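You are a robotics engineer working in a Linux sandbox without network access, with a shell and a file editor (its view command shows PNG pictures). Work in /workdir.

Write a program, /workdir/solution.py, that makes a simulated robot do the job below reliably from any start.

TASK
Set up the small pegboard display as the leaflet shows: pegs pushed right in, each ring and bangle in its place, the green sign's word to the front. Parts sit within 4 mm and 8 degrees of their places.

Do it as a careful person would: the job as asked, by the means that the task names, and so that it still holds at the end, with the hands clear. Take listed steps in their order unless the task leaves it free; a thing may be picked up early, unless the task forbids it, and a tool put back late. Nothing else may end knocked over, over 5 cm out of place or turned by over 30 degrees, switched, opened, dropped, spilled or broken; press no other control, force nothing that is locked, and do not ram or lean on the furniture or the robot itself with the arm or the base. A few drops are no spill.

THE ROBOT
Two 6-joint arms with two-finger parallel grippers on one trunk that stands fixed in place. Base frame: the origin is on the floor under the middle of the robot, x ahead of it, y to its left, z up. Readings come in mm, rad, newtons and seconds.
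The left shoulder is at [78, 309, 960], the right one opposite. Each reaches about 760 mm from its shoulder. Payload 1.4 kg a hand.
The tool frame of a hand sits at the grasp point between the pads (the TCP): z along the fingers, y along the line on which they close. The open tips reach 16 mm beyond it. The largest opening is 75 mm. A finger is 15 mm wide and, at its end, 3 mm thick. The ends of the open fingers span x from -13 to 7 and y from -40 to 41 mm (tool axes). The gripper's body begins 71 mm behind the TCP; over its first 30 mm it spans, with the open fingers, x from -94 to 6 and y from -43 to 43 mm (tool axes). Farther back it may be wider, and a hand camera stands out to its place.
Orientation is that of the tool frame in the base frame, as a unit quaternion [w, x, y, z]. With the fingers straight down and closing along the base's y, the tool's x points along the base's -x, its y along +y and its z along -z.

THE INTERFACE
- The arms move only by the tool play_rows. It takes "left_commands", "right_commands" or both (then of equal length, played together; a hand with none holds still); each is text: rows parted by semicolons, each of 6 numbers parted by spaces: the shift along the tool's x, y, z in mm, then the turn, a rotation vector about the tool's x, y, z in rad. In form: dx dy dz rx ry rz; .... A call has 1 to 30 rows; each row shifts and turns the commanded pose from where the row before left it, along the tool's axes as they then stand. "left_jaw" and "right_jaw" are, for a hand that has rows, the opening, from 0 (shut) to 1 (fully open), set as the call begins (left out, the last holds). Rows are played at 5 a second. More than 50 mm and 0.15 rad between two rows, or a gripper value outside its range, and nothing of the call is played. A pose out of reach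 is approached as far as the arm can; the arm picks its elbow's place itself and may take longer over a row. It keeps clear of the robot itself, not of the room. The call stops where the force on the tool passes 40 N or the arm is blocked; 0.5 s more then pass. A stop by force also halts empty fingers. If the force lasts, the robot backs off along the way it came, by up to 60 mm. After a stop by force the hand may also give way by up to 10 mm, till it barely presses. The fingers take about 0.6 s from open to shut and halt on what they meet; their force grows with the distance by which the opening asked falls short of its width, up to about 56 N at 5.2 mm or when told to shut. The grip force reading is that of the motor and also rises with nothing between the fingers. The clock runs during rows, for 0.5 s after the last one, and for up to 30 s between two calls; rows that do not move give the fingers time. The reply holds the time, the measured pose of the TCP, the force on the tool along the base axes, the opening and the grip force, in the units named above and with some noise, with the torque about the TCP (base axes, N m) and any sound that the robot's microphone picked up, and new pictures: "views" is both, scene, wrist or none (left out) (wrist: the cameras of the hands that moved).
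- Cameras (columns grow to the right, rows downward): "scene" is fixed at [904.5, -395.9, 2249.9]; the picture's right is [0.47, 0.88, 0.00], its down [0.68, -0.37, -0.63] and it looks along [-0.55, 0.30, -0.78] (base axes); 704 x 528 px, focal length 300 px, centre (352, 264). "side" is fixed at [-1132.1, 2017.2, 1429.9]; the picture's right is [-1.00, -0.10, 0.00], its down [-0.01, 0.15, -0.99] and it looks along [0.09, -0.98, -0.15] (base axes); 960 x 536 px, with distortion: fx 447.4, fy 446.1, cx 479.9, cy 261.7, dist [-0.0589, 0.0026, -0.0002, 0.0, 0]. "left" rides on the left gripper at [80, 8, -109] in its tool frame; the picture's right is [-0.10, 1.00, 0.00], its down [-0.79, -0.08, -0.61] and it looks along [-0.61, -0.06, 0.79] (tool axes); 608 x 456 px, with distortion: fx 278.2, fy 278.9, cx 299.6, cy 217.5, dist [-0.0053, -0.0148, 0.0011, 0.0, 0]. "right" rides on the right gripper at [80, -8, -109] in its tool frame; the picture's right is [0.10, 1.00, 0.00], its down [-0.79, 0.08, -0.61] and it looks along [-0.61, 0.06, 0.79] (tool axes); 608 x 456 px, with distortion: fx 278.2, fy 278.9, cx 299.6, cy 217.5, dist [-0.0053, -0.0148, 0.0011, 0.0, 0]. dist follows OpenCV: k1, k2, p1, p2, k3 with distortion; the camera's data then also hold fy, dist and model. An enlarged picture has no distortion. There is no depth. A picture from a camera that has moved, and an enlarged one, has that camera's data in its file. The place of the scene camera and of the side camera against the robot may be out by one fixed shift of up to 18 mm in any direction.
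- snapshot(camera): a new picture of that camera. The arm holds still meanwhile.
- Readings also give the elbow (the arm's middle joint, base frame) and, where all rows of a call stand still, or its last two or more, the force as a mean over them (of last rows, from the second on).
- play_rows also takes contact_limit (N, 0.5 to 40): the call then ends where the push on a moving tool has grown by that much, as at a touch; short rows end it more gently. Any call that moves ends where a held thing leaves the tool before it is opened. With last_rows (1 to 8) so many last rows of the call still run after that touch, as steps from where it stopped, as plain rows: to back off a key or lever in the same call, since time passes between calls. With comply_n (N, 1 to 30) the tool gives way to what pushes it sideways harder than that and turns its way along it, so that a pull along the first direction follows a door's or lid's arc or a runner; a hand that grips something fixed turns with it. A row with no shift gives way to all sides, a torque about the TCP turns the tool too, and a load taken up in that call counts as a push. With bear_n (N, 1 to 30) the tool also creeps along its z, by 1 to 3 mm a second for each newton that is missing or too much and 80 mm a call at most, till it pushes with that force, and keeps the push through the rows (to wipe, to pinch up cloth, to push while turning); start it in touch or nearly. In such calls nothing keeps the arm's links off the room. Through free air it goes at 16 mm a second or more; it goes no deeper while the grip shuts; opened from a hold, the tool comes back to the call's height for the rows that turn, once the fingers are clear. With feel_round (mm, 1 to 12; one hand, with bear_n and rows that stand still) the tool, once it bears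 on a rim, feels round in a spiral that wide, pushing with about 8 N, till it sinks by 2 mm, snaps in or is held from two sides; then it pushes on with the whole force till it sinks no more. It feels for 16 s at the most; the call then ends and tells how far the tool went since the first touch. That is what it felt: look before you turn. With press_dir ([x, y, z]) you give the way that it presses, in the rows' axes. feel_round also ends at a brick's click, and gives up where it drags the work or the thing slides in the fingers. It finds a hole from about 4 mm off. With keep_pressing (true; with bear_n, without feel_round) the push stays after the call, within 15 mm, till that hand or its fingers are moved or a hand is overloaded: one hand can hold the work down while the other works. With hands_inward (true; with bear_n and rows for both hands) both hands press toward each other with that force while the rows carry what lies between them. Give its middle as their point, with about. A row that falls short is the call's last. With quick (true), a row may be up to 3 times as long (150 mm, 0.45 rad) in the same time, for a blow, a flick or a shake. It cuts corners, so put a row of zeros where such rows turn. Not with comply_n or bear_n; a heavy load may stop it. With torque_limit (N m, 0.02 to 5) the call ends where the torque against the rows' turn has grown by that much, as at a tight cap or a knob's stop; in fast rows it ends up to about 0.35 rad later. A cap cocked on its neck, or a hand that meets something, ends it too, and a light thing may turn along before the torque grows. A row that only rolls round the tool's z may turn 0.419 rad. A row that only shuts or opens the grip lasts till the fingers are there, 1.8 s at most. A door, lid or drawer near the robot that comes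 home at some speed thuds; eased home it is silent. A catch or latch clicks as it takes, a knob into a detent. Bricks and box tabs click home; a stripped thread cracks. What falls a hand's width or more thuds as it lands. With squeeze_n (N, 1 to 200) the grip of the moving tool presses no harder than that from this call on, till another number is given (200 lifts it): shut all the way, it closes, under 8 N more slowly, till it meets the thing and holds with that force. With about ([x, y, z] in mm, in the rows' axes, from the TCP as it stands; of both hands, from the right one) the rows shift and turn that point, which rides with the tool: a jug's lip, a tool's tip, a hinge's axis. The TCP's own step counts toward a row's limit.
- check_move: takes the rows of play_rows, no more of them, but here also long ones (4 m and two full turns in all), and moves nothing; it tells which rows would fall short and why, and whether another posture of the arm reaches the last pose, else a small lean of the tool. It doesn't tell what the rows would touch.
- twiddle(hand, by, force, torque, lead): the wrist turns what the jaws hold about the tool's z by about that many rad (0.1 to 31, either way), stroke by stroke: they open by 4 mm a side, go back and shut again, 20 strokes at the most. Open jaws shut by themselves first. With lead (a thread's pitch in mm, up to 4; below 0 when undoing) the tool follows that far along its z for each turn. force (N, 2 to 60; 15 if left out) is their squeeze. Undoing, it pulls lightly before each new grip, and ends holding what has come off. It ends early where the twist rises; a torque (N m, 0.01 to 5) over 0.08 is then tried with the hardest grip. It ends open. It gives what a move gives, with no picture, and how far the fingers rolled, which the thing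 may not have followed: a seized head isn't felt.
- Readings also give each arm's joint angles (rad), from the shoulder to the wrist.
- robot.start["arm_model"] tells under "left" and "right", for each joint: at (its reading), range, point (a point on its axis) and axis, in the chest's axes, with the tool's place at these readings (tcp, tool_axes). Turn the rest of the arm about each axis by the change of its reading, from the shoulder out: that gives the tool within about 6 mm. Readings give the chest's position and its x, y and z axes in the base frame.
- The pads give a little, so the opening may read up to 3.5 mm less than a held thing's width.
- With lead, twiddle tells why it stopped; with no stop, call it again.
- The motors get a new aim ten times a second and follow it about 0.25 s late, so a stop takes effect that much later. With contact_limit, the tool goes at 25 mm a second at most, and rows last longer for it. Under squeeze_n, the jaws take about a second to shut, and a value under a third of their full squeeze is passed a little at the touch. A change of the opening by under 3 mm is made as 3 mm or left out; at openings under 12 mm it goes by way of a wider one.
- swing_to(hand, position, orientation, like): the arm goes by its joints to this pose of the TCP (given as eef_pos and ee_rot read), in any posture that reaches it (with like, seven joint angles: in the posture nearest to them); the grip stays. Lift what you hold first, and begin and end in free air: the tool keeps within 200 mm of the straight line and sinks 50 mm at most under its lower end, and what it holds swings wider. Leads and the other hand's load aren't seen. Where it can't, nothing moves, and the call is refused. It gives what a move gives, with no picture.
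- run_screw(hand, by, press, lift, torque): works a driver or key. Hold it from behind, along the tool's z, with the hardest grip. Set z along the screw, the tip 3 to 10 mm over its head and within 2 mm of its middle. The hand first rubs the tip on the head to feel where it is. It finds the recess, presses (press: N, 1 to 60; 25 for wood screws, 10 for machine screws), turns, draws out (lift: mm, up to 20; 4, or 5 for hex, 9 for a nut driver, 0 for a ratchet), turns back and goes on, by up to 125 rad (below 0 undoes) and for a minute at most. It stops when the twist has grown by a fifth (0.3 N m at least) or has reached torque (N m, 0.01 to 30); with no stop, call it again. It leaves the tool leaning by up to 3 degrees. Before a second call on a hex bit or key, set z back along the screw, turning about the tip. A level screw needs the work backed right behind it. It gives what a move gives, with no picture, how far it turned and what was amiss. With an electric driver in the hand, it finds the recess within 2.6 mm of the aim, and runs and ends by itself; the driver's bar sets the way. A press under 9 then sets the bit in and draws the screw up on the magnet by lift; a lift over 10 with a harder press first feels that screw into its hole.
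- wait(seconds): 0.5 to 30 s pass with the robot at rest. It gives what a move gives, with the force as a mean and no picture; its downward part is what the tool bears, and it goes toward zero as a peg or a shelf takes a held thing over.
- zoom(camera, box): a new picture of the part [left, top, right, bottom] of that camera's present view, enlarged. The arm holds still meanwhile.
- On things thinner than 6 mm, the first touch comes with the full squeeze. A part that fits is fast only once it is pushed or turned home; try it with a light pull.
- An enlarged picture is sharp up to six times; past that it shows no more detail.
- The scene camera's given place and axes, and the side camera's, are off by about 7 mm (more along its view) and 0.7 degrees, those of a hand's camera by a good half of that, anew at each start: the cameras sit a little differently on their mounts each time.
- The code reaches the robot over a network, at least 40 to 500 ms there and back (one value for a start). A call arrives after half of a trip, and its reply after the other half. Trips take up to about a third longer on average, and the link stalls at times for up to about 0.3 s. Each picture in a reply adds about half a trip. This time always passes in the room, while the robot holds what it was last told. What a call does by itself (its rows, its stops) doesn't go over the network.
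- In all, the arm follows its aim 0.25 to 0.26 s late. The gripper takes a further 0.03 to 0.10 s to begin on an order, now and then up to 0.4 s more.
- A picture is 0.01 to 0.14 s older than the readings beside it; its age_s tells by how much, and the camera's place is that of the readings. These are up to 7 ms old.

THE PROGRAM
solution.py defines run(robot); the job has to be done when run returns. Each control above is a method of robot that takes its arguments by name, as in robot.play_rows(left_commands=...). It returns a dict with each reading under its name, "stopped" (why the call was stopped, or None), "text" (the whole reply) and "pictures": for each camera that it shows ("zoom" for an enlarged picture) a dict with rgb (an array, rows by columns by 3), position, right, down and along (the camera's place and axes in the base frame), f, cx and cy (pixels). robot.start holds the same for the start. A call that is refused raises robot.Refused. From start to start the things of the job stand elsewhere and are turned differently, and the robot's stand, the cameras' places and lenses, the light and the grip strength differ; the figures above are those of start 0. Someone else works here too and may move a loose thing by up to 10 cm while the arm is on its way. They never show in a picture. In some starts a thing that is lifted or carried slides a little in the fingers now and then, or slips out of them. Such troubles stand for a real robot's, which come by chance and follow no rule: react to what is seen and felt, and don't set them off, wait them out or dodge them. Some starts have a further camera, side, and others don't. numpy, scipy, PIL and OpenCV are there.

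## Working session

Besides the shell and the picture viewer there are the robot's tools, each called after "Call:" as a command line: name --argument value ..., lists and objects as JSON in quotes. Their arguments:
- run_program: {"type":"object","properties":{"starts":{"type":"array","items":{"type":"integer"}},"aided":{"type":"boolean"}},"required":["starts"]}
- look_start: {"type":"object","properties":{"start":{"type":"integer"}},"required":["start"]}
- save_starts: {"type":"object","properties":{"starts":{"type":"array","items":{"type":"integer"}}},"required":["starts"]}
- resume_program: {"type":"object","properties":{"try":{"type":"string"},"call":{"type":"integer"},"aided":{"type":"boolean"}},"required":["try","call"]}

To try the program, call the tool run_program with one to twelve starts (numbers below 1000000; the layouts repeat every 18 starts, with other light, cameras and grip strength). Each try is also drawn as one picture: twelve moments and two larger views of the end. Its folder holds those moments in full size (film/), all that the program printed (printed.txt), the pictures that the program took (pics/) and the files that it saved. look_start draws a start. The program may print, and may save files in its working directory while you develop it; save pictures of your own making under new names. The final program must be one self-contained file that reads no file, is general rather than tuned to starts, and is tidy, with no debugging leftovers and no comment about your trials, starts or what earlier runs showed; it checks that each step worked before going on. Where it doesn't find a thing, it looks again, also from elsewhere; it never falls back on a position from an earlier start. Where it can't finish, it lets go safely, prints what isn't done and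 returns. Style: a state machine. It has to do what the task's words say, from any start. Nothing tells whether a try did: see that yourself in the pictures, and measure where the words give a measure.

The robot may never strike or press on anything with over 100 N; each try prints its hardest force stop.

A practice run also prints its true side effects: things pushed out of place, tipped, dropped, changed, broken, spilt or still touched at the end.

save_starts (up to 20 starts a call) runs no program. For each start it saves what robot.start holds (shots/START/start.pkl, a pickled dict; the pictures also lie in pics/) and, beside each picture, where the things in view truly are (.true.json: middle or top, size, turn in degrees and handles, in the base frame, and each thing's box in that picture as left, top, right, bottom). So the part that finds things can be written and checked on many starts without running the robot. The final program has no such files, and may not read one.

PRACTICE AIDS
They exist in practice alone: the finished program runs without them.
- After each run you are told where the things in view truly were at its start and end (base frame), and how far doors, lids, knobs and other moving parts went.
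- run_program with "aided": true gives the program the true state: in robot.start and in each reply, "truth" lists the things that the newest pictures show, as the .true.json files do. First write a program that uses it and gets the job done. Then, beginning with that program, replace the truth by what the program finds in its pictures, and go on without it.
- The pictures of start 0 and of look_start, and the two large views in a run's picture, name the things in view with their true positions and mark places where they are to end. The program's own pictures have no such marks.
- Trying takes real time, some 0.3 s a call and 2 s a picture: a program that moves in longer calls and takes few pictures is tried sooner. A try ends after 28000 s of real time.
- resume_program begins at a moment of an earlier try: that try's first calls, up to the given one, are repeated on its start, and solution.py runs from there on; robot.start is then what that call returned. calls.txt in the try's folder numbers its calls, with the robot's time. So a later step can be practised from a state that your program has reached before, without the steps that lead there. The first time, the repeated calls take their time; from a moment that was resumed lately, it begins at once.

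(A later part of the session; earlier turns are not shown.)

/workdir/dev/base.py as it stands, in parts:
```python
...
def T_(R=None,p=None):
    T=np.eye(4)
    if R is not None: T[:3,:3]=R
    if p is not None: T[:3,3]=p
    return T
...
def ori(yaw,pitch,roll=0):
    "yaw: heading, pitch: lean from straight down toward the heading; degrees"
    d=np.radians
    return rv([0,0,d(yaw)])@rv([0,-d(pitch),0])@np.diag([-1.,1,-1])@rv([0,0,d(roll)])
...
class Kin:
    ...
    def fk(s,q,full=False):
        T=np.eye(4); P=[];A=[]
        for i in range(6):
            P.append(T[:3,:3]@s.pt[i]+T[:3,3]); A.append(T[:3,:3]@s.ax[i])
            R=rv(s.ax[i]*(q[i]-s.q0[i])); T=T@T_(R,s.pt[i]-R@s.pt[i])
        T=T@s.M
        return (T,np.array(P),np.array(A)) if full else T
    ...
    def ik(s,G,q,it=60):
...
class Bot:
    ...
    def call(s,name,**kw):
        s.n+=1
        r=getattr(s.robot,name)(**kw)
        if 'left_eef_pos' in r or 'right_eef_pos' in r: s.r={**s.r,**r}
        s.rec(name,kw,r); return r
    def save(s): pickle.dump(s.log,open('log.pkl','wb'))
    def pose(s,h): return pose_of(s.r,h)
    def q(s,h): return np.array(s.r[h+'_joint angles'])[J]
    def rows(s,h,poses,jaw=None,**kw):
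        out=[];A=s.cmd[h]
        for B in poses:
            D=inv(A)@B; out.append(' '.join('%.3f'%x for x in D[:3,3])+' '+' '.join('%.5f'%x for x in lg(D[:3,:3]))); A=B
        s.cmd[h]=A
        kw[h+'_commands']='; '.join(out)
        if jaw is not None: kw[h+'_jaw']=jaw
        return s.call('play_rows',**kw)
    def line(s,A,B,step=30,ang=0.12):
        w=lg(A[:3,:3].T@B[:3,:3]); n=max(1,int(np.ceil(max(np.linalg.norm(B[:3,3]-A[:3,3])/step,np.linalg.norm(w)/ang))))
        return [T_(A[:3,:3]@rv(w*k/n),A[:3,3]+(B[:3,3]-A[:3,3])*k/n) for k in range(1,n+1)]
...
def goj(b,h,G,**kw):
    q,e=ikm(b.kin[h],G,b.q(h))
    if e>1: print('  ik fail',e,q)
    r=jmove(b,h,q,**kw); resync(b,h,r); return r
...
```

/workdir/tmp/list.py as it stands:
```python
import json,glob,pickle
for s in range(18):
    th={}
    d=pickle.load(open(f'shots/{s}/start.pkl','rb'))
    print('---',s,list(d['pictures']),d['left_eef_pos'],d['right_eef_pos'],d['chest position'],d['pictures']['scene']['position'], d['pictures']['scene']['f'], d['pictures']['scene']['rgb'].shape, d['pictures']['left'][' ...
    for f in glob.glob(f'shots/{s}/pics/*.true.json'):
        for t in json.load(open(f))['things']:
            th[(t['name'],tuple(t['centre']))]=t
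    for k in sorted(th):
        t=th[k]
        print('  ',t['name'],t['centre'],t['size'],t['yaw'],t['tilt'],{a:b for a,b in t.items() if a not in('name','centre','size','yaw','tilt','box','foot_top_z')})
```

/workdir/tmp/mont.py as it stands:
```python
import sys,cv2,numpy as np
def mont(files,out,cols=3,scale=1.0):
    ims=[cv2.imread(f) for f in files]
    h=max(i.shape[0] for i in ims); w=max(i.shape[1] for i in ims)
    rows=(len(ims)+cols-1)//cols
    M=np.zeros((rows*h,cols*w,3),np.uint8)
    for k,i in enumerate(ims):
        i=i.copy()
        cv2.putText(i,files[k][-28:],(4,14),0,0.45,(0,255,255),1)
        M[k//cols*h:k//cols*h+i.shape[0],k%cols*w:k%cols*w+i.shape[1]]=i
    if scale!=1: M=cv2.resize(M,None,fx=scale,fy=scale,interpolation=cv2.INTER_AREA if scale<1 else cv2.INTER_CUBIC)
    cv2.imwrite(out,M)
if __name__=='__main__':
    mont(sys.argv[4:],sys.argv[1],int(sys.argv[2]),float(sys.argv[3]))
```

```bash
cd /workdir; python tmp/list.py | head -150; ls runs tmp dev
```

```text
--- 0 ['scene', 'right', 'left', 'side'] [279.1, 432.9, 964.7] [239.3, -487.9, 965.9] [-0.1, 0.0, 960.1] [ 904.5 -395.9 2249.9] 299.8 (528, 704, 3) 278.2 (456, 608, 3)
   display foot [670.0, -21.0, 757.0] [300.0, 125.0, 34.0] -86.0 0 {}
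   display peg [397.0, 30.0, 759.0] [18.0, 18.0, 78.0] -82.0 90 {}
   display peg [403.0, -7.0, 759.0] [18.0, 18.0, 78.0] -82.0 90 {}
   display peg [408.0, -43.0, 759.0] [18.0, 18.0, 78.0] -82.0 90 {}
   display peg [413.0, -79.0, 759.0] [18.0, 18.0, 78.0] -82.0 90 {}
   display peg [418.0, -114.0, 759.0] [18.0, 18.0, 78.0] -82.0 90 {}
   display peg [423.0, -150.0, 759.0] [18.0, 18.0, 78.0] -82.0 90 {}
   resin bangle [391.0, -342.0, 748.0] [74.0, 74.0, 16.0] -113.0 0 {}
   resin bangle [410.0, -230.0, 748.0] [74.0, 74.0, 16.0] -90.0 0 {}
   resin bangle [495.0, -332.0, 748.0] [74.0, 74.0, 16.0] -93.0 0 {}
   ring cone [530.0, -71.0, 764.0] [28.0, 28.0, 48.0] 106.0 0 {}
   ring cone [677.0, -271.0, 764.0] [28.0, 28.0, 48.0] 8.0 0 {}
   ring shelf [494.0, 96.0, 748.0] [140.0, 50.0, 17.0] -1.0 0 {}
   small pegboard [653.0, 291.0, 865.0] [260.0, 18.0, 235.0] -4.0 0 {}
   wide band ring [546.0, -162.0, 744.0] [23.0, 23.0, 9.0] -110.0 0 {}
   wide band ring [608.0, -239.0, 744.0] [23.0, 23.0, 9.0] -110.0 0 {}
--- 1 ['scene', 'right', 'left', 'side'] [290.2, 170.4, 999.8] [270.8, -446.7, 964.1] [-0.0, 0.3, 960.0] [ 746.7 -444.3 2214.3] 307.8 (528, 704, 3) 278.2 (456, 608, 3)
   display foot [466.0, 83.0, 757.0] [300.0, 125.0, 34.0] -92.0 0 {}
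   display peg [278.0, 168.0, 759.0] [18.0, 18.0, 78.0] -79.0 90 {}
   display peg [285.0, 130.0, 759.0] [18.0, 18.0, 78.0] -79.0 90 {}
   display peg [292.0, 95.0, 759.0] [18.0, 18.0, 78.0] -79.0 90 {}
   display peg [299.0, 60.0, 759.0] [18.0, 18.0, 78.0] -79.0 90 {}
   display peg [307.0, 24.0, 759.0] [18.0, 18.0, 78.0] -79.0 90 {}
   display peg [314.0, -11.0, 759.0] [18.0, 18.0, 78.0] -79.0 90 {}
   resin bangle [245.0, -248.0, 748.0] [74.0, 74.0, 16.0] -88.0 0 {}
   resin bangle [261.0, -125.0, 748.0] [74.0, 74.0, 16.0] -88.0 0 {}
   resin bangle [354.0, -230.0, 748.0] [74.0, 74.0, 16.0] -84.0 0 {}
   ring cone [520.0, -166.0, 764.0] [28.0, 28.0, 48.0] -49.0 0 {}
   ring cone [571.0, -87.0, 764.0] [28.0, 28.0, 48.0] -59.0 0 {}
   ring shelf [289.0, 294.0, 748.0] [140.0, 50.0, 17.0] -79.0 0 {}
   small pegboard [473.0, 362.0, 865.0] [260.0, 18.0, 235.0] -4.0 0 {}
   wide band ring [435.0, -106.0, 744.0] [23.0, 23.0, 9.0] -69.0 0 {}
   wide band ring [492.0, -260.0, 744.0] [23.0, 23.0, 9.0] -86.0 0 {}
--- 2 ['scene', 'right', 'left', 'side'] [271.9, 45.0, 967.6] [361.1, -305.5, 967.3] [0.2, 0.0, 959.9] [ 486.7 1917.1 2192.5] 437.7 (528, 704, 3) 278.2 (456, 608, 3)
   display foot [519.0, -43.0, 757.0] [300.0, 125.0, 34.0] -78.0 0 {}
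   display peg [234.0, -121.0, 759.0] [18.0, 18.0, 78.0] -101.0 90 {}
   display peg [241.0, -85.0, 759.0] [18.0, 18.0, 78.0] -101.0 90 {}
   display peg [248.0, -50.0, 759.0] [18.0, 18.0, 78.0] -101.0 90 {}
   display peg [255.0, -15.0, 759.0] [18.0, 18.0, 78.0] -101.0 90 {}
   display peg [262.0, 21.0, 759.0] [18.0, 18.0, 78.0] -101.0 90 {}
   display peg [269.0, 58.0, 759.0] [18.0, 18.0, 78.0] -101.0 90 {}
   resin bangle [241.0, -340.0, 748.0] [74.0, 74.0, 16.0] -100.0 0 {}
   resin bangle [254.0, -224.0, 748.0] [74.0, 74.0, 16.0] 81.0 0 {}
   resin bangle [379.0, -351.0, 748.0] [74.0, 74.0, 16.0] -90.0 0 {}
   ring cone [363.0, -117.0, 764.0] [28.0, 28.0, 48.0] -91.0 0 {}
   ring cone [576.0, -241.0, 764.0] [28.0, 28.0, 48.0] -102.0 0 {}
   ring shelf [277.0, 146.0, 748.0] [140.0, 50.0, 17.0] -19.0 0 {}
   small pegboard [476.0, 272.0, 865.0] [260.0, 18.0, 235.0] -2.0 0 {}
   wide band ring [458.0, -340.0, 744.0] [23.0, 23.0, 9.0] -72.0 0 {}
   wide band ring [471.0, -266.0, 744.0] [23.0, 23.0, 9.0] -105.0 0 {}
--- 3 ['scene', 'right', 'left', 'side'] [318.7, 236.1, 995.3] [282.8, -433.5, 965.4] [-0.0, 0.1, 960.0] [ 622.1 -781.2 2134.7] 354.3 (528, 704, 3) 278.2 (456, 608, 3)
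   display foot [584.0, 124.0, 757.0] [300.0, 125.0, 34.0] -89.0 0 {}
   display peg [390.0, 21.0, 759.0] [18.0, 18.0, 78.0] -104.0 90 {}
   display peg [398.0, 55.0, 759.0] [18.0, 18.0, 78.0] -104.0 90 {}
   display peg [407.0, 90.0, 759.0] [18.0, 18.0, 78.0] -104.0 90 {}
   display peg [416.0, 125.0, 759.0] [18.0, 18.0, 78.0] -104.0 90 {}
   display peg [424.0, 160.0, 759.0] [18.0, 18.0, 78.0] -104.0 90 {}
   display peg [433.0, 198.0, 759.0] [18.0, 18.0, 78.0] -104.0 90 {}
   resin bangle [363.0, -186.0, 748.0] [74.0, 74.0, 16.0] -91.0 0 {}
   resin bangle [370.0, -80.0, 748.0] [74.0, 74.0, 16.0] -91.0 0 {}
   resin bangle [480.0, -200.0, 748.0] [74.0, 74.0, 16.0] -92.0 0 {}
   ring cone [650.0, -69.0, 764.0] [28.0, 28.0, 48.0] 97.0 0 {}
   ring cone [690.0, 24.0, 764.0] [28.0, 28.0, 48.0] -39.0 0 {}
   ring shelf [393.0, 280.0, 748.0] [140.0, 50.0, 17.0] -2.0 0 {}
   small pegboard [555.0, 430.0, 865.0] [260.0, 18.0, 235.0] -2.0 0 {}
   wide band ring [562.0, -120.0, 744.0] [23.0, 23.0, 9.0] -121.0 0 {}
   wide band ring [607.0, -119.0, 744.0] [23.0, 23.0, 9.0] -94.0 0 {}
--- 4 ['scene', 'right', 'left', 'side'] [268.1, 45.7, 1002.5] [319.1, -231.6, 966.8] [0.1, 0.0, 959.9] [ -183.  -1274.8  2065.5] 323.7 (528, 704, 3) 278.2 (456, 608, 3)
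   display foot [600.0, -35.0, 757.0] [300.0, 125.0, 34.0] -83.0 0 {}
   display peg [377.0, 47.0, 759.0] [18.0, 18.0, 78.0] -88.0 90 {}
   display peg [378.0, 8.0, 759.0] [18.0, 18.0, 78.0] -88.0 90 {}
   display peg [380.0, -28.0, 759.0] [18.0, 18.0, 78.0] -88.0 90 {}
   display peg [381.0, -64.0, 759.0] [18.0, 18.0, 78.0] -88.0 90 {}
   display peg [382.0, -100.0, 759.0] [18.0, 18.0, 78.0] -88.0 90 {}
   display peg [383.0, -135.0, 759.0] [18.0, 18.0, 78.0] -88.0 90 {}
   resin bangle [354.0, -234.0, 748.0] [74.0, 74.0, 16.0] 103.0 0 {}
   resin bangle [360.0, -340.0, 748.0] [74.0, 74.0, 16.0] -90.0 0 {}
   resin bangle [472.0, -347.0, 748.0] [74.0, 74.0, 16.0] -92.0 0 {}
   ring cone [481.0, -88.0, 764.0] [28.0, 28.0, 48.0] -9.0 0 {}
   ring cone [695.0, -366.0, 764.0] [28.0, 28.0, 48.0] -174.0 0 {}
   ring shelf [418.0, 152.0, 748.0] [140.0, 50.0, 17.0] 6.0 0 {}
   small pegboard [452.0, 271.0, 865.0] [260.0, 18.0, 235.0] -11.0 0 {}
   wide band ring [593.0, -298.0, 744.0] [23.0, 23.0, 9.0] -61.0 0 {}
   wide band ring [645.0, -292.0, 744.0] [23.0, 23.0, 9.0] 11.0 0 {}
--- 5 ['scene', 'right', 'left', 'side'] [317.0, 104.6, 967.2] [257.6, -472.8, 1024.9] [-0.0, 0.0, 959.9] [ 665.5 -712.9 2191.4] 325.7 (528, 704, 3) 278.2 (456, 608, 3)
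   display foot [564.0, 16.0, 757.0] [300.0, 125.0, 34.0] -95.0 0 {}
   display peg [348.0, -67.0, 759.0] [18.0, 18.0, 78.0] -101.0 90 {}
   display peg [355.0, -32.0, 759.0] [18.0, 18.0, 78.0] -101.0 90 {}
   display peg [361.0, 3.0, 759.0] [18.0, 18.0, 78.0] -101.0 90 {}
   display peg [368.0, 39.0, 759.0] [18.0, 18.0, 78.0] -101.0 90 {}
   display peg [374.0, 74.0, 759.0] [18.0, 18.0, 78.0] -101.0 90 {}
   display peg [381.0, 112.0, 759.0] [18.0, 18.0, 78.0] -101.0 90 {}
   resin bangle [335.0, -177.0, 748.0] [74.0, 74.0, 16.0] -89.0 0 {}
   resin bangle [378.0, -296.0, 748.0] [74.0, 74.0, 16.0] -94.0 0 {}
   resin bangle [479.0, -297.0, 748.0] [74.0, 74.0, 16.0] -85.0 0 {}
   ring cone [624.0, -293.0, 764.0] [28.0, 28.0, 48.0] -127.0 0 {}
   ring cone [679.0, -139.0, 764.0] [28.0, 28.0, 48.0] 17.0 0 {}
   ring shelf [397.0, 194.0, 748.0] [140.0, 50.0, 17.0] 1.0 0 {}
   small pegboard [491.0, 305.0, 865.0] [260.0, 18.0, 235.0] -10.0 0 {}
   wide band ring [528.0, -191.0, 744.0] [23.0, 23.0, 9.0] -154.0 0 {}
   wide band ring [609.0, -221.0, 744.0] [23.0, 23.0, 9.0] -103.0 0 {}
--- 6 ['scene', 'right', 'left', 'side'] [344.7, 192.4, 968.6] [267.6, -67.8, 968.0] [0.1, 0.1, 960.0] [ -683.7 -1156.6  2173.4] 318.6 (528, 704, 3) 278.2 (456, 608, 3)
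   display foot [491.0, 55.0, 757.0] [300.0, 125.0, 34.0] -81.0 0 {}
   display peg [219.0, 183.0, 759.0] [18.0, 18.0, 78.0] -83.0 90 {}
   display peg [224.0, 145.0, 759.0] [18.0, 18.0, 78.0] -83.0 90 {}
   display peg [228.0, 109.0, 759.0] [18.0, 18.0, 78.0] -83.0 90 {}
   display peg [232.0, 74.0, 759.0] [18.0, 18.0, 78.0] -83.0 90 {}
   display peg [236.0, 38.0, 759.0] [18.0, 18.0, 78.0] -83.0 90 {}
   display peg [240.0, 2.0, 759.0] [18.0, 18.0, 78.0] -83.0 90 {}
   resin bangle [197.0, -209.0, 748.0] [74.0, 74.0, 16.0] -94.0 0 {}
   resin bangle [209.0, -103.0, 748.0] [74.0, 74.0, 16.0] -79.0 0 {}
   resin bangle [333.0, -235.0, 748.0] [74.0, 74.0, 16.0] -84.0 0 {}
   ring cone [466.0, -158.0, 764.0] [28.0, 28.0, 48.0] -76.0 0 {}
   ring cone [543.0, -196.0, 764.0] [28.0, 28.0, 48.0] -69.0 0 {}
   ring shelf [233.0, 263.0, 748.0] [140.0, 50.0, 17.0] 5.0 0 {}
   small pegboard [424.0, 368.0, 865.0] [260.0, 18.0, 235.0] 3.0 0 {}
   wide band ring [359.0, -157.0, 744.0] [23.0, 23.0, 9.0] -113.0 0 {}
   wide band ring [427.0, -241.0, 744.0] [23.0, 23.0, 9.0] 135.0 0 {}
--- 7 ['scene', 'right', 'left', 'side'] [270.9, 27.4, 968.6] [339.0, -202.8, 967.6] [-0.1, 0.0, 959.9] [  557.4 -1201.4  2192. ] 453.1 (528, 704, 3) 278.2 (456, 608, 3)
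   display foot [430.0, -25.0, 757.0] [300.0, 125.0, 34.0] -90.0 0 {}
   display peg [236.0, -96.0, 759.0] [18.0, 18.0, 78.0] -93.0 90 {}
   display peg [238.0, -60.0, 759.0] [18.0, 18.0, 78.0] -93.0 90 {}
   display peg [240.0, -24.0, 759.0] [18.0, 18.0, 78.0] -93.0 90 {}
   display peg [242.0, 12.0, 759.0] [18.0, 18.0, 78.0] -93.0 90 {}
   display peg [244.0, 48.0, 759.0] [18.0, 18.0, 78.0] -93.0 90 {}
   display peg [246.0, 86.0, 759.0] [18.0, 18.0, 78.0] -93.0 90 {}
   resin bangle [183.0, -313.0, 748.0] [74.0, 74.0, 16.0] -89.0 0 {}
   resin bangle [193.0, -197.0, 748.0] [74.0, 74.0, 16.0] -100.0 0 {}
   resin bangle [309.0, -327.0, 748.0] [74.0, 74.0, 16.0] -89.0 0 {}
   ring cone [527.0, 10.0, 764.0] [28.0, 28.0, 48.0] 108.0 0 {}
   ring cone [555.0, -271.0, 764.0] [28.0, 28.0, 48.0] -88.0 0 {}
   ring shelf [282.0, 156.0, 748.0] [140.0, 50.0, 17.0] 180.0 0 {}
   small pegboard [458.0, 286.0, 865.0] [260.0, 18.0, 235.0] 4.0 0 {}
   wide band ring [396.0, -254.0, 744.0] [23.0, 23.0, 9.0] -59.0 0 {}
   wide band ring [428.0, -355.0, 744.0] [23.0, 23.0, 9.0] -54.0 0 {}
--- 8 ['scene', 'right', 'left', 'side'] [347.6, 189.7, 970.0] [307.7, -303.1, 970.1] [-0.2, 0.0, 960.0] [  28.5   16.5 1463.8] 300.2 (528, 704, 3) 278.2 (456, 608, 3)
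   display foot [494.0, 85.0, 757.0] [300.0, 125.0, 34.0] -93.0 0 {}
   display peg [305.0, 160.0, 759.0] [18.0, 18.0, 78.0] -72.0 90 {}
   display peg [317.0, 124.0, 759.0] [18.0, 18.0, 78.0] -72.0 90 {}
   display peg [329.0, 90.0, 759.0] [18.0, 18.0, 78.0] -72.0 90 {}
   display peg [340.0, 55.0, 759.0] [18.0, 18.0, 78.0] -72.0 90 {}
   display peg [351.0, 21.0, 759.0] [18.0, 18.0, 78.0] -72.0 90 {}
   display peg [363.0, -13.0, 759.0] [18.0, 18.0, 78.0] -72.0 90 {}
   resin bangle [243.0, -214.0, 748.0] [74.0, 74.0, 16.0] -97.0 0 {}
   resin bangle [264.0, -113.0, 748.0] [74.0, 74.0, 16.0] -82.0 0 {}
   resin bangle [360.0, -230.0, 748.0] [74.0, 74.0, 16.0] -83.0 0 {}
   ring cone [594.0, -12.0, 764.0] [28.0, 28.0, 48.0] -1.0 0 {}
   ring cone [610.0, 55.0, 764.0] [28.0, 28.0, 48.0] -52.0 0 {}
   ring shelf [312.0, 242.0, 748.0] [140.0, 50.0, 17.0] -12.0 0 {}
dev:
__pycache__
base.py

runs:
002_start0
003_start8
004_start10
004_start11
004_start12
004_start16
004_start28
004_start4
005_start0
006_start0
006_start18
006_start36
007_start0
008_start0

tmp:
cal1.py
cal2.py
f.py
list.py
m.png
m2.png
mont.py
```

View /workdir/start0/pics/000_scene.png

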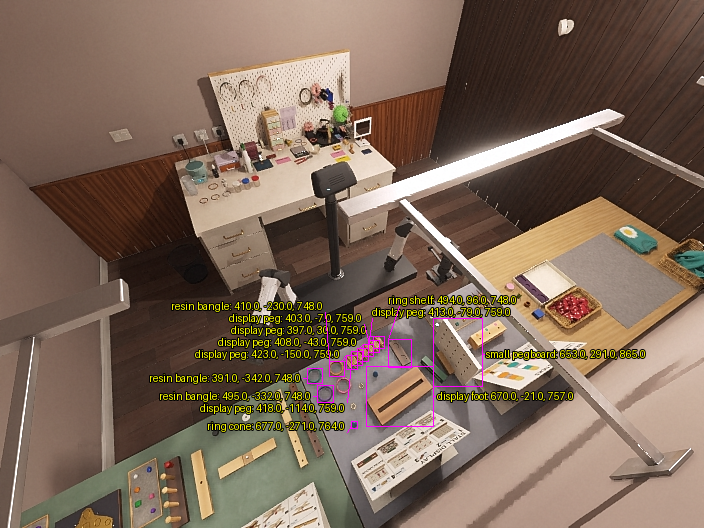

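```bash
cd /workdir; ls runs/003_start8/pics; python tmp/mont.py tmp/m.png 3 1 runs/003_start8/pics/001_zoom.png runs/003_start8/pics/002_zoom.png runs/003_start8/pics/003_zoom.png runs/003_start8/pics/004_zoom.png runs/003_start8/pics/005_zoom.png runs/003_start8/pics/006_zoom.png
```

```text
000_left.json
000_left.png
000_right.json
000_right.png
000_scene.json
000_scene.png
000_side.json
000_side.png
001_zoom.json
001_zoom.png
002_zoom.json
002_zoom.png
003_zoom.json
003_zoom.png
004_zoom.json
004_zoom.png
005_zoom.json
005_zoom.png
006_zoom.json
006_zoom.png
007_zoom.json
007_zoom.png
008_zoom.json
008_zoom.png
```

View /workdir/tmp/m.png

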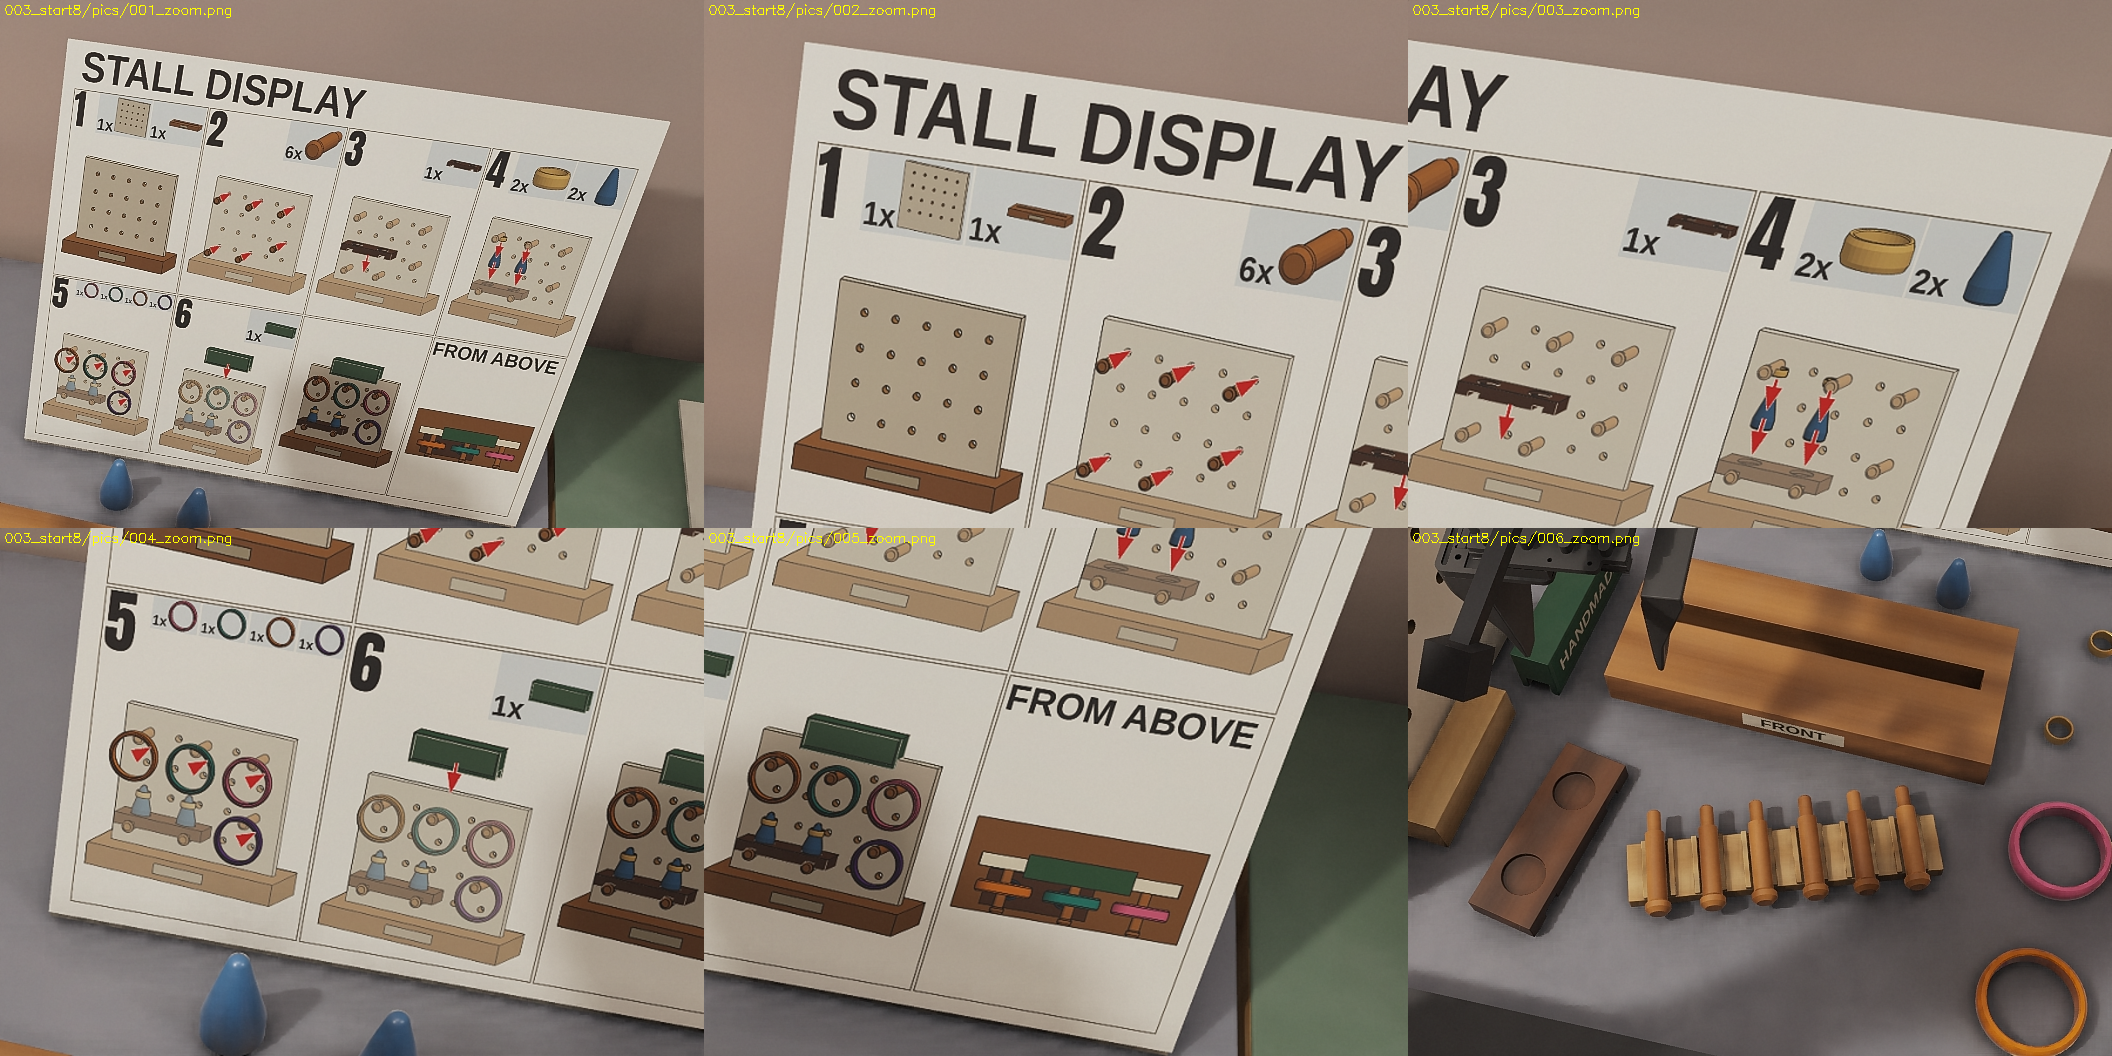

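```bash
cd /workdir; cat tmp/cal2.py | head -60; python - <<'E'
import pickle
s=pickle.load(open('shots/0/start.pkl','rb'))
print(s['arm_model']['right']); print({k:v for k,v in s['pictures']['right'].items() if k!='rgb'}); print([k for k in s])
print(s['right_joint angles'],s['right_ee_rot'],s['right_eef_pos'])
E
```

```text
import sys; sys.path.insert(0,'/workdir/dev')
from base import *
from scipy.optimize import least_squares
run=sys.argv[1]
st,B,out=pickle.load(open(run+'/meas.pkl','rb')); out=[o for o in out if o['n']!=92]
h='right'; K=Kin(st,h)
L=pickle.load(open(run+'/log.pkl','rb'))
def tau(q):
    T,P,A=K.fk(q,True)
    ms=[(1.2,(P[1]+P[2])/2,1),(1.0,(P[2]+P[3])/2,2),(0.45,(P[3]+P[4])/2,3),(0.4,P[5],4),(0.6,(T@[-35,0,-90,1])[:3],5)]
    t=np.zeros(6)
    for m,c,l in ms:
        for i in range(l+1): t[i]+=np.cross(c-P[i],[0,0,-9.81*m])@A[i]/1000
    return t
for o in out:
    o['tau']=tau(o['q']); qc,_=K.ik(L[o['n']-1]['cmd'][h],o['q']); o['dir']=np.clip((qc-o['q'])/0.005,-1,1); o['Tq']=K.fk(o['q']); o['Jc']=K.jac(o['q'])[1]
def model(x,o,mode):
    dq=x[:6].copy()
    if 'g' in mode: dq+=x[18:24]*o['tau']
    if 'b' in mode: dq+=x[24:30]*o['dir']
    D=K.fk(o['q']+dq)@inv(o['Tq'])
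    return D@o['C']@T_(rv(x[9:12]),x[6:9])
for mode in('','g','gb'):
    def f(x):
        Bd=B@T_(rv(x[15:18]),x[12:15])@inv(B); r=[]
        for o in out: r.append((proj(model(x,o,mode),o['p'],o['G']@Bd[:3,:3].T+Bd[:3,3])[0]-o['uv']).ravel())
        return np.concatenate(r+[x[12:15]/0.5,x[15:18]/0.005,x[18:]*10])
    s=least_squares(f,np.zeros(30),x_scale='jac'); x=s.x
    print(mode,'rms px',np.sqrt(np.mean(s.fun**2)),'off deg',np.degrees(x[:6]),'cam',x[6:9],np.degrees(x[9:12]),'board',x[12:15],np.degrees(x[15:18]),'k mrad/Nm',x[18:24]*1000,'back mrad',x[24:30]*1000)
    Bd=B@T_(rv(x[15:18]),x[12:15])@inv(B)
    E=[]
    for o in out:
        Cm=model(x,o,mode); Ct=Bd@o['Ct']; E.append(np.r_[Ct[:3,3]-Cm[:3,3],np.degrees(lg(Ct[:3,:3]@Cm[:3,:3].T))])
    print(np.std(E,0))
for o,e in zip(out,E): print(o['n'],e,o['tau'])
{'at': [-0.69778, 0.074, 0.0, 1.80572, 1.25943, 1.57673, -0.69796], 'range': [[-2.58309, 3.01942], [-1.53589, 2.05949], [0.0, 0.0], [0.03491, 3.05433], [-1.53589, 1.53589], [0.03491, 3.10669], [-2.05949, 2.05949]], 'point': [[60.0, -300.0, -40.9], [75.3, -312.8, 0.0], [75.3, -312.8, 0.0], [90.3, -325.4, 263.3], [283.1, -487.1, 246.0], [313.5, -512.6, 172.1], [283.2, -487.4, 136.7]], 'axis': [[0.0, 0.0, 1.0], [0.6425, 0.7663, 0.0], [0.0, 0.0, 0.0], [0.6425, 0.7663, 0.0], [0.6425, 0.7663, 0.0], [-0.7663, 0.6425, -0.0026], [-0.0018, -0.0061, -1.0]], 'slides': [False, False, False, False, False, False, False], 'tcp': [239.0, -488.2, 5.7], 'tool_axes': [[-1.0, -0.0002, 0.0018], [-0.0003, 1.0, -0.0061], [-0.0018, -0.0061, -1.0]]}
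{'position': array([ 159.5, -495.6, 1076.9]), 'right': array([-0.0989,  0.9951, -0.0074]), 'down': array([0.7878, 0.0828, 0.6103]), 'along': array([ 0.6079,  0.0545, -0.7921]), 'f': 278.2, 'cx': 299.6, 'cy': 217.5, 'fy': 278.9, 'dist': array([-0.0053, -0.0148,  0.0011,  0.    ,  0.    ]), 'model': 'radial', 'age_s': 0.077}
['stopped', 'text', 'clock', 'left_eef_pos', 'left_ee_rot', 'left_force', 'left_wrist_torque', 'left_finger_gap', 'left_gripper_force', 'left_joint angles', 'left_elbow', 'right_eef_pos', 'right_ee_rot', 'right_force', 'right_wrist_torque', 'right_finger_gap', 'right_gripper_force', 'right_joint angles', 'right_elbow', 'chest position', 'chest axes', 'pictures', 'arm_model']
[-0.698, 0.073, 0.0, 1.806, 1.26, 1.576, -0.698] [-0.001, 0.0, 1.0, -0.004] [239.3, -487.9, 965.9]
```

```bash
cd /workdir; cat > solution.py <<'E'
import sys; sys.path.insert(0,'/workdir/dev')
from base import *
def run(robot):
    b=Bot(robot); h='right'; K=b.kin[h]
    G=T_(ori(25,45),[430,-80,930])
    goj(b,h,G)
    p=b.pose(h); 
    r=b.call('swing_to',hand=h,position=list(G[:3,3]),orientation=list(Rot.from_matrix(G[:3,:3]).as_quat()[[3,0,1,2]])); b.cmd[h]=G
    print(r['text'])
    q0,_=K.ik(G,b.q(h))
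    seq=list(np.arange(0,46,2))+list(np.arange(44,-46,-2))+list(np.arange(-44,1,2))
    for s in seq:
        P=K.fk(q0+s/1000); b.rows(h,[P])
    for rep in range(8):
        for amp in (40,):
            sg=1 if rep%4<2 else -1
            b.rows(h,[K.fk(q0-sg*amp/1000)]*2)
            b.rows(h,[K.fk(q0-sg*amp/1000*k) for k in (.6,.3,.1,0)])
    for rep in range(6):
        sg=(-1)**rep
        band=np.array([5,14,11,12,10,6])/1000
        b.rows(h,[K.fk(q0+sg*band*a*(-1)**i) for i,a in enumerate(np.linspace(2.4,0.4,11)) for _ in range(2)]+[K.fk(q0)])
    b.save()
E
```

```text
(no output)
```

Call:
run_program --starts '[0,3]' --aided true

```text
start 0: the program crashed; ended at 119 s after 110 calls; force stops 0; side effects: none; picture: runs/009_start0/film.png
truly, at the start (base frame, mm): display foot middle [670.0, -21.0, 757.0], turned -86.0 degrees; small pegboard middle [653.0, 291.0, 865.0], turned -4.0 degrees; display peg middle [397.0, 30.0, 759.0], turned -82.0 degrees; display peg middle [403.0, -7.0, 759.0], turned -82.0 degrees; display peg middle [408.0, -43.0, 759.0], turned -82.0 degrees; display peg middle [413.0, -79.0, 759.0], turned -82.0 degrees; display peg middle [418.0, -114.0, 759.0], turned -82.0 degrees; display peg middle [423.0, -150.0, 759.0], turned -82.0 degrees; ring shelf middle [494.0, 96.0, 748.0], turned -1.0 degrees; ring cone middle [677.0, -271.0, 764.0], turned 8.0 degrees; wide band ring middle [546.0, -162.0, 744.0], turned -110.0 degrees; ring cone middle [530.0, -71.0, 764.0], turned 106.0 degrees; wide band ring middle [608.0, -239.0, 744.0], turned -110.0 degrees; resin bangle middle [495.0, -332.0, 748.0], turned -93.0 degrees; resin bangle middle [410.0, -230.0, 748.0], turned -90.0 degrees; resin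 bangle middle [391.0, -342.0, 748.0], turned -113.0 degrees
truly, at the end (base frame, mm): display foot middle [670.0, -21.0, 757.0], turned -86.0 degrees; small pegboard middle [653.0, 291.0, 865.0], turned -4.0 degrees; display peg middle [397.0, 30.0, 759.0], turned -82.0 degrees; display peg middle [403.0, -7.0, 759.0], turned -82.0 degrees; display peg middle [408.0, -43.0, 759.0], turned -82.0 degrees; display peg middle [413.0, -79.0, 759.0], turned -82.0 degrees; display peg middle [418.0, -114.0, 759.0], turned -82.0 degrees; display peg middle [423.0, -150.0, 759.0], turned -82.0 degrees; ring shelf middle [494.0, 96.0, 748.0], turned -1.0 degrees; ring cone middle [677.0, -271.0, 764.0], turned 8.0 degrees; wide band ring middle [546.0, -162.0, 744.0], turned -110.0 degrees; ring cone middle [530.0, -71.0, 764.0], turned 106.0 degrees; wide band ring middle [608.0, -239.0, 744.0], turned -110.0 degrees; resin bangle middle [495.0, -332.0, 748.0], turned -93.0 degrees; resin bangle middle [410.0, -230.0, 748.0], turned -90.0 degrees; resin bangle middle [391.0, -342.0, 748.0], turned -113.0 degrees
clock: 7.5
left_eef_pos: [279.2, 432.8, 964.7]
left_ee_rot: [-0.009, -0.002, 1.0, 0.008]
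left_force: [0.4, 0.9, 0.5]
left_wrist_torque: [-0.04, 0.03, -0.02]
left_finger_gap: 74.9
left_gripper_force: 0.1
left_joint angles: [-0.457, 0.098, 0.0, 1.787, 1.267, 1.592, -0.452]
left_elbow: [100.9, 319.8, 1222.8]
right_eef_pos: [430.7, -80.0, 936.3]
right_ee_rot: [0.376, -0.202, 0.9, 0.085]
right_force: [0.6, -1.0, 1.7]
right_wrist_torque: [-0.03, 0.05, 0.04]
right_finger_gap: 74.9
right_gripper_force: 0.1
right_joint angles: [0.559, 0.131, 0.0, 2.025, 0.199, 1.651, 0.082]
right_elbow: [106.1, -271.2, 1222.0]
chest position: [-0.1, 0.0, 960.1]
chest axes: [[1.0, 0.0, 0.0], [0.0, 1.0, 0.0], [0.0, 0.0, 1.0]]
Traceback (most recent call last):
  File "solution.py", line 22, in run
    b.rows(h,[K.fk(q0+sg*band*a*(-1)**i) for i,a in enumerate(np.linspace(2.4,0.4,11)) for _ in range(2)]+[K.fk(q0)])
    ~~~~~~^^^^^^^^^^^^^^^^^^^^^^^^^^^^^^^^^^^^^^^^^^^^^^^^^^^^^^^^^^^^^^^^^^^^^^^^^^^^^^^^^^^^^^^^^^^^^^^^^^^^^^^^^^^
  File "/workdir/dev/base.py", line 71, in rows
    return s.call('play_rows',**kw)
           ~~~~~~^^^^^^^^^^^^^^^^^^
  File "/workdir/dev/base.py", line 58, in call
    r=getattr(s.robot,name)(**kw)
Refused: row 3 steps farther than a row can; nothing moved

start 3: the program crashed; ended at 104 s after 110 calls; force stops 0; side effects: none; picture: runs/009_start3/film.png
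truly, at the start (base frame, mm): display foot middle [584.0, 124.0, 757.0], turned -89.0 degrees; small pegboard middle [555.0, 430.0, 865.0], turned -2.0 degrees; display peg middle [433.0, 198.0, 759.0], turned -104.0 degrees; display peg middle [424.0, 160.0, 759.0], turned -104.0 degrees; display peg middle [416.0, 125.0, 759.0], turned -104.0 degrees; display peg middle [407.0, 90.0, 759.0], turned -104.0 degrees; display peg middle [398.0, 55.0, 759.0], turned -104.0 degrees; display peg middle [390.0, 21.0, 759.0], turned -104.0 degrees; ring shelf middle [393.0, 280.0, 748.0], turned -2.0 degrees; ring cone middle [690.0, 24.0, 764.0], turned -39.0 degrees; wide band ring middle [607.0, -119.0, 744.0], turned -94.0 degrees; ring cone middle [650.0, -69.0, 764.0], turned 97.0 degrees; wide band ring middle [562.0, -120.0, 744.0], turned -121.0 degrees; resin bangle middle [480.0, -200.0, 748.0], turned -92.0 degrees; resin bangle middle [370.0, -80.0, 748.0], turned -91.0 degrees; resin bangle middle [363.0, -186.0, 748.0], turned -91.0 degrees
truly, at the end (base frame, mm): display foot middle [584.0, 124.0, 757.0], turned -89.0 degrees; small pegboard middle [555.0, 430.0, 865.0], turned -2.0 degrees; display peg middle [433.0, 198.0, 759.0], turned -104.0 degrees; display peg middle [424.0, 160.0, 759.0], turned -104.0 degrees; display peg middle [416.0, 125.0, 759.0], turned -104.0 degrees; display peg middle [407.0, 90.0, 759.0], turned -104.0 degrees; display peg middle [398.0, 55.0, 759.0], turned -104.0 degrees; display peg middle [390.0, 21.0, 759.0], turned -104.0 degrees; ring shelf middle [393.0, 280.0, 748.0], turned -2.0 degrees; ring cone middle [690.0, 24.0, 764.0], turned -39.0 degrees; wide band ring middle [607.0, -119.0, 744.0], turned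 -94.0 degrees; ring cone middle [650.0, -69.0, 764.0], turned 97.0 degrees; wide band ring middle [562.0, -120.0, 744.0], turned -121.0 degrees; resin bangle middle [480.0, -200.0, 748.0], turned -92.0 degrees; resin bangle middle [370.0, -80.0, 748.0], turned -91.0 degrees; resin bangle middle [363.0, -186.0, 748.0], turned -91.0 degrees
clock: 6.5
left_eef_pos: [318.8, 236.2, 995.3]
left_ee_rot: [0.004, 0.0, 1.0, 0.004]
left_force: [0.5, -0.5, 0.0]
left_wrist_torque: [-0.04, 0.0, 0.03]
left_finger_gap: 75.0
left_gripper_force: 0.1
left_joint angles: [0.215, 0.138, 0.0, 1.616, 1.382, 1.581, 0.213]
left_elbow: [115.0, 288.0, 1222.0]
right_eef_pos: [429.4, -79.9, 935.7]
right_ee_rot: [0.376, -0.202, 0.9, 0.087]
right_force: [0.4, -1.5, 0.9]
right_wrist_torque: [-0.03, 0.07, 0.09]
right_finger_gap: 75.0
right_gripper_force: 0.1
right_joint angles: [0.56, 0.127, 0.0, 2.032, 0.194, 1.651, 0.084]
right_elbow: [105.0, -272.0, 1222.1]
chest position: [-0.0, 0.1, 960.0]
chest axes: [[1.0, 0.0, 0.0], [0.0, 1.0, 0.0], [0.0, 0.0, 1.0]]
Traceback (most recent call last):
  File "solution.py", line 22, in run
    b.rows(h,[K.fk(q0+sg*band*a*(-1)**i) for i,a in enumerate(np.linspace(2.4,0.4,11)) for _ in range(2)]+[K.fk(q0)])
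    ~~~~~~^^^^^^^^^^^^^^^^^^^^^^^^^^^^^^^^^^^^^^^^^^^^^^^^^^^^^^^^^^^^^^^^^^^^^^^^^^^^^^^^^^^^^^^^^^^^^^^^^^^^^^^^^^^
  File "/workdir/dev/base.py", line 71, in rows
    return s.call('play_rows',**kw)
           ~~~~~~^^^^^^^^^^^^^^^^^^
  File "/workdir/dev/base.py", line 58, in call
    r=getattr(s.robot,name)(**kw)
Refused: row 3 steps farther than a row can; nothing moved
```

```bash
cd /workdir; cat > solution.py <<'E'
import sys; sys.path.insert(0,'/workdir/dev')
from base import *
def run(robot):
  b=Bot(robot); h='right'; K=b.kin[h]
  try:
    G=T_(ori(25,45),[430,-80,930])
    goj(b,h,G)
    r=b.call('swing_to',hand=h,position=list(G[:3,3]),orientation=list(Rot.from_matrix(G[:3,:3]).as_quat()[[3,0,1,2]])); b.cmd[h]=G
    q0,_=K.ik(G,b.q(h))
    seq=list(np.arange(0,46,2))+list(np.arange(44,-46,-2))+list(np.arange(-44,1,2))
    for s in seq:
        P=K.fk(q0+s/1000); b.rows(h,[P])
    for rep in range(8):
        for amp in (40,):
            sg=1 if rep%4<2 else -1
            b.rows(h,[K.fk(q0-sg*amp/1000*k) for k in (.5,1,1)])
            b.rows(h,[K.fk(q0-sg*amp/1000*k) for k in (.6,.3,.1,0)])
    for rep in range(6):
        sg=(-1)**rep
        band=np.array([5,14,11,12,10,6])/1000
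        b.rows(h,[K.fk(q0+sg*band*a*(-1)**i*w) for i,a in enumerate(np.linspace(2.2,0.4,9)) for w in (0.2,1,1)]+[K.fk(q0)])
  finally:
    b.save()
E
```

```text
(no output)
```

Call:
run_program --starts '[3]' --aided true

```text
start 3: the program ran to its end; ended at 143 s after 115 calls; force stops 0; side effects: none; picture: runs/010_start3/film.png
truly, at the start (base frame, mm): display foot middle [584.0, 124.0, 757.0], turned -89.0 degrees; small pegboard middle [555.0, 430.0, 865.0], turned -2.0 degrees; display peg middle [433.0, 198.0, 759.0], turned -104.0 degrees; display peg middle [424.0, 160.0, 759.0], turned -104.0 degrees; display peg middle [416.0, 125.0, 759.0], turned -104.0 degrees; display peg middle [407.0, 90.0, 759.0], turned -104.0 degrees; display peg middle [398.0, 55.0, 759.0], turned -104.0 degrees; display peg middle [390.0, 21.0, 759.0], turned -104.0 degrees; ring shelf middle [393.0, 280.0, 748.0], turned -2.0 degrees; ring cone middle [690.0, 24.0, 764.0], turned -39.0 degrees; wide band ring middle [607.0, -119.0, 744.0], turned -94.0 degrees; ring cone middle [650.0, -69.0, 764.0], turned 97.0 degrees; wide band ring middle [562.0, -120.0, 744.0], turned -121.0 degrees; resin bangle middle [480.0, -200.0, 748.0], turned -92.0 degrees; resin bangle middle [370.0, -80.0, 748.0], turned -91.0 degrees; resin bangle middle [363.0, -186.0, 748.0], turned -91.0 degrees
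truly, at the end (base frame, mm): display foot middle [584.0, 124.0, 757.0], turned -89.0 degrees; small pegboard middle [555.0, 430.0, 865.0], turned -2.0 degrees; display peg middle [433.0, 198.0, 759.0], turned -104.0 degrees; display peg middle [424.0, 160.0, 759.0], turned -104.0 degrees; display peg middle [416.0, 125.0, 759.0], turned -104.0 degrees; display peg middle [407.0, 90.0, 759.0], turned -104.0 degrees; display peg middle [398.0, 55.0, 759.0], turned -104.0 degrees; display peg middle [390.0, 21.0, 759.0], turned -104.0 degrees; ring shelf middle [393.0, 280.0, 748.0], turned -2.0 degrees; ring cone middle [690.0, 24.0, 764.0], turned -39.0 degrees; wide band ring middle [607.0, -119.0, 744.0], turned -94.0 degrees; ring cone middle [650.0, -69.0, 764.0], turned 97.0 degrees; wide band ring middle [562.0, -120.0, 744.0], turned -121.0 degrees; resin bangle middle [480.0, -200.0, 748.0], turned -92.0 degrees; resin bangle middle [370.0, -80.0, 748.0], turned -91.0 degrees; resin bangle middle [363.0, -186.0, 748.0], turned -91.0 degrees
```

```bash
cd /workdir; cat > tmp/fr.py <<'E'
import sys; sys.path.insert(0,'/workdir/dev')
from base import *
import cv2
run=sys.argv[1]
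L=pickle.load(open(run+'/log.pkl','rb'))
st=L[0]['r']; h='right'; K=Kin(st,h)
Q=[];C=[]
for l in L[2:]:
    q=np.array(l['r'][h+'_joint angles'])[J]
    Q.append(q); C.append(K.ik(l['cmd'][h],q)[0])
Q=np.array(Q)*1000;C=np.array(C)*1000
q0=C[0]
img=np.full((600,1500,3),255,np.uint8)
for j in range(6):
    ox,oy=250+500*(j%3),150+300*(j//3)
    cv2.line(img,(ox-230,oy),(ox+230,oy),(200,200,200)); cv2.line(img,(ox,oy-140),(ox,oy+140),(200,200,200))
    for k in (-20,-10,10,20): cv2.line(img,(ox-230,oy-k*5),(ox+230,oy-k*5),(235,235,235))
    n=92
    P=np.c_[ox+(C[:n,j]-q0[j])*5,oy-(C[:n,j]-Q[:n,j])*5].astype(np.int32)
    cv2.polylines(img,[P],False,(0,0,200),1)
    for p in P: cv2.circle(img,tuple(int(x) for x in p),2,(0,0,0),-1)
cv2.imwrite('tmp/m.png',img)
for i in range(92,len(Q)): print(i,(C[i]-q0).round(0),(C[i]-Q[i]).round(1))
E
python tmp/fr.py $(ls -d runs/* | tail -1)
```

```text
92 [-40. -40. -40. -40. -40. -40.] [ -7.5 -20.1  -7.4 -13.3 -12.9  -7.4]
93 [-0.  0. -0.  0.  0. -0.] [ 2.5 12.9  3.6 17.7  8.1  6.6]
94 [-40. -40. -40. -40. -40. -40.] [ -9.5 -19.1 -21.4  -4.3 -14.9  -9.4]
95 [-0.  0. -0.  0.  0. -0.] [ 2.5  6.9  6.6 15.7  8.1  6.6]
96 [40. 40. 40. 40. 40. 40.] [ 1.5  8.9  4.6 14.7  4.1  4.6]
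97 [-0.  0. -0.  0.  0. -0.] [ -5.5 -15.1  -7.4 -13.3 -12.9  -5.4]
98 [40. 40. 40. 40. 40. 40.] [ 1.5  6.9  4.6 17.7  8.1  1.6]
99 [-0.  0. -0.  0.  0. -0.] [ -5.5 -17.1  -5.4 -10.3  -7.9  -7.4]
100 [-40. -40. -40. -40. -40. -40.] [  3.5 -19.1  -5.4 -17.3  -0.9  -3.4]
101 [-0.  0. -0.  0.  0. -0.] [ 1.5 10.9  3.6 14.7  6.1  4.6]
102 [-40. -40. -40. -40. -40. -40.] [ -2.5 -20.1  -1.4 -22.3  -5.9  -3.4]
103 [-0.  0. -0.  0.  0. -0.] [ 4.5 12.9  1.6 10.7 10.1  8.6]
104 [40. 40. 40. 40. 40. 40.] [ 4.5  4.9 10.6  8.7 10.1  9.6]
105 [-0.  0. -0.  0.  0. -0.] [ -3.5 -15.1  -7.4 -15.3  -9.9  -4.4]
106 [40. 40. 40. 40. 40. 40.] [ 4.5 10.9  8.6 12.7  8.1  4.6]
107 [-0.  0. -0.  0.  0. -0.] [ -2.5 -15.1  -7.4 -13.3  -5.9  -4.4]
108 [ 0. -0. -0.  0. -0. -0.] [ 1.5 -0.1 -3.4 -1.3 -1.   1.6]
109 [-0. -0.  0.  0. -0. -0.] [-0.5 -3.2 -3.4 -3.3  1.   1.6]
110 [-0. -0.  0.  0. -0. -0.] [-0.5 -3.1 -2.4  1.7 -0.9  1.6]
111 [-0.  0. -0. -0.  0. -0.] [-0.5 -1.1 -2.4  3.7 -0.9  1.6]
112 [ 0.  0.  0. -0.  0.  0.] [-3.5 -3.1 -0.4  3.7 -0.9  1.6]
113 [-0. -0.  0.  0. -0. -0.] [-0.5 -5.2 -2.4  1.7  1.   2.6]
```

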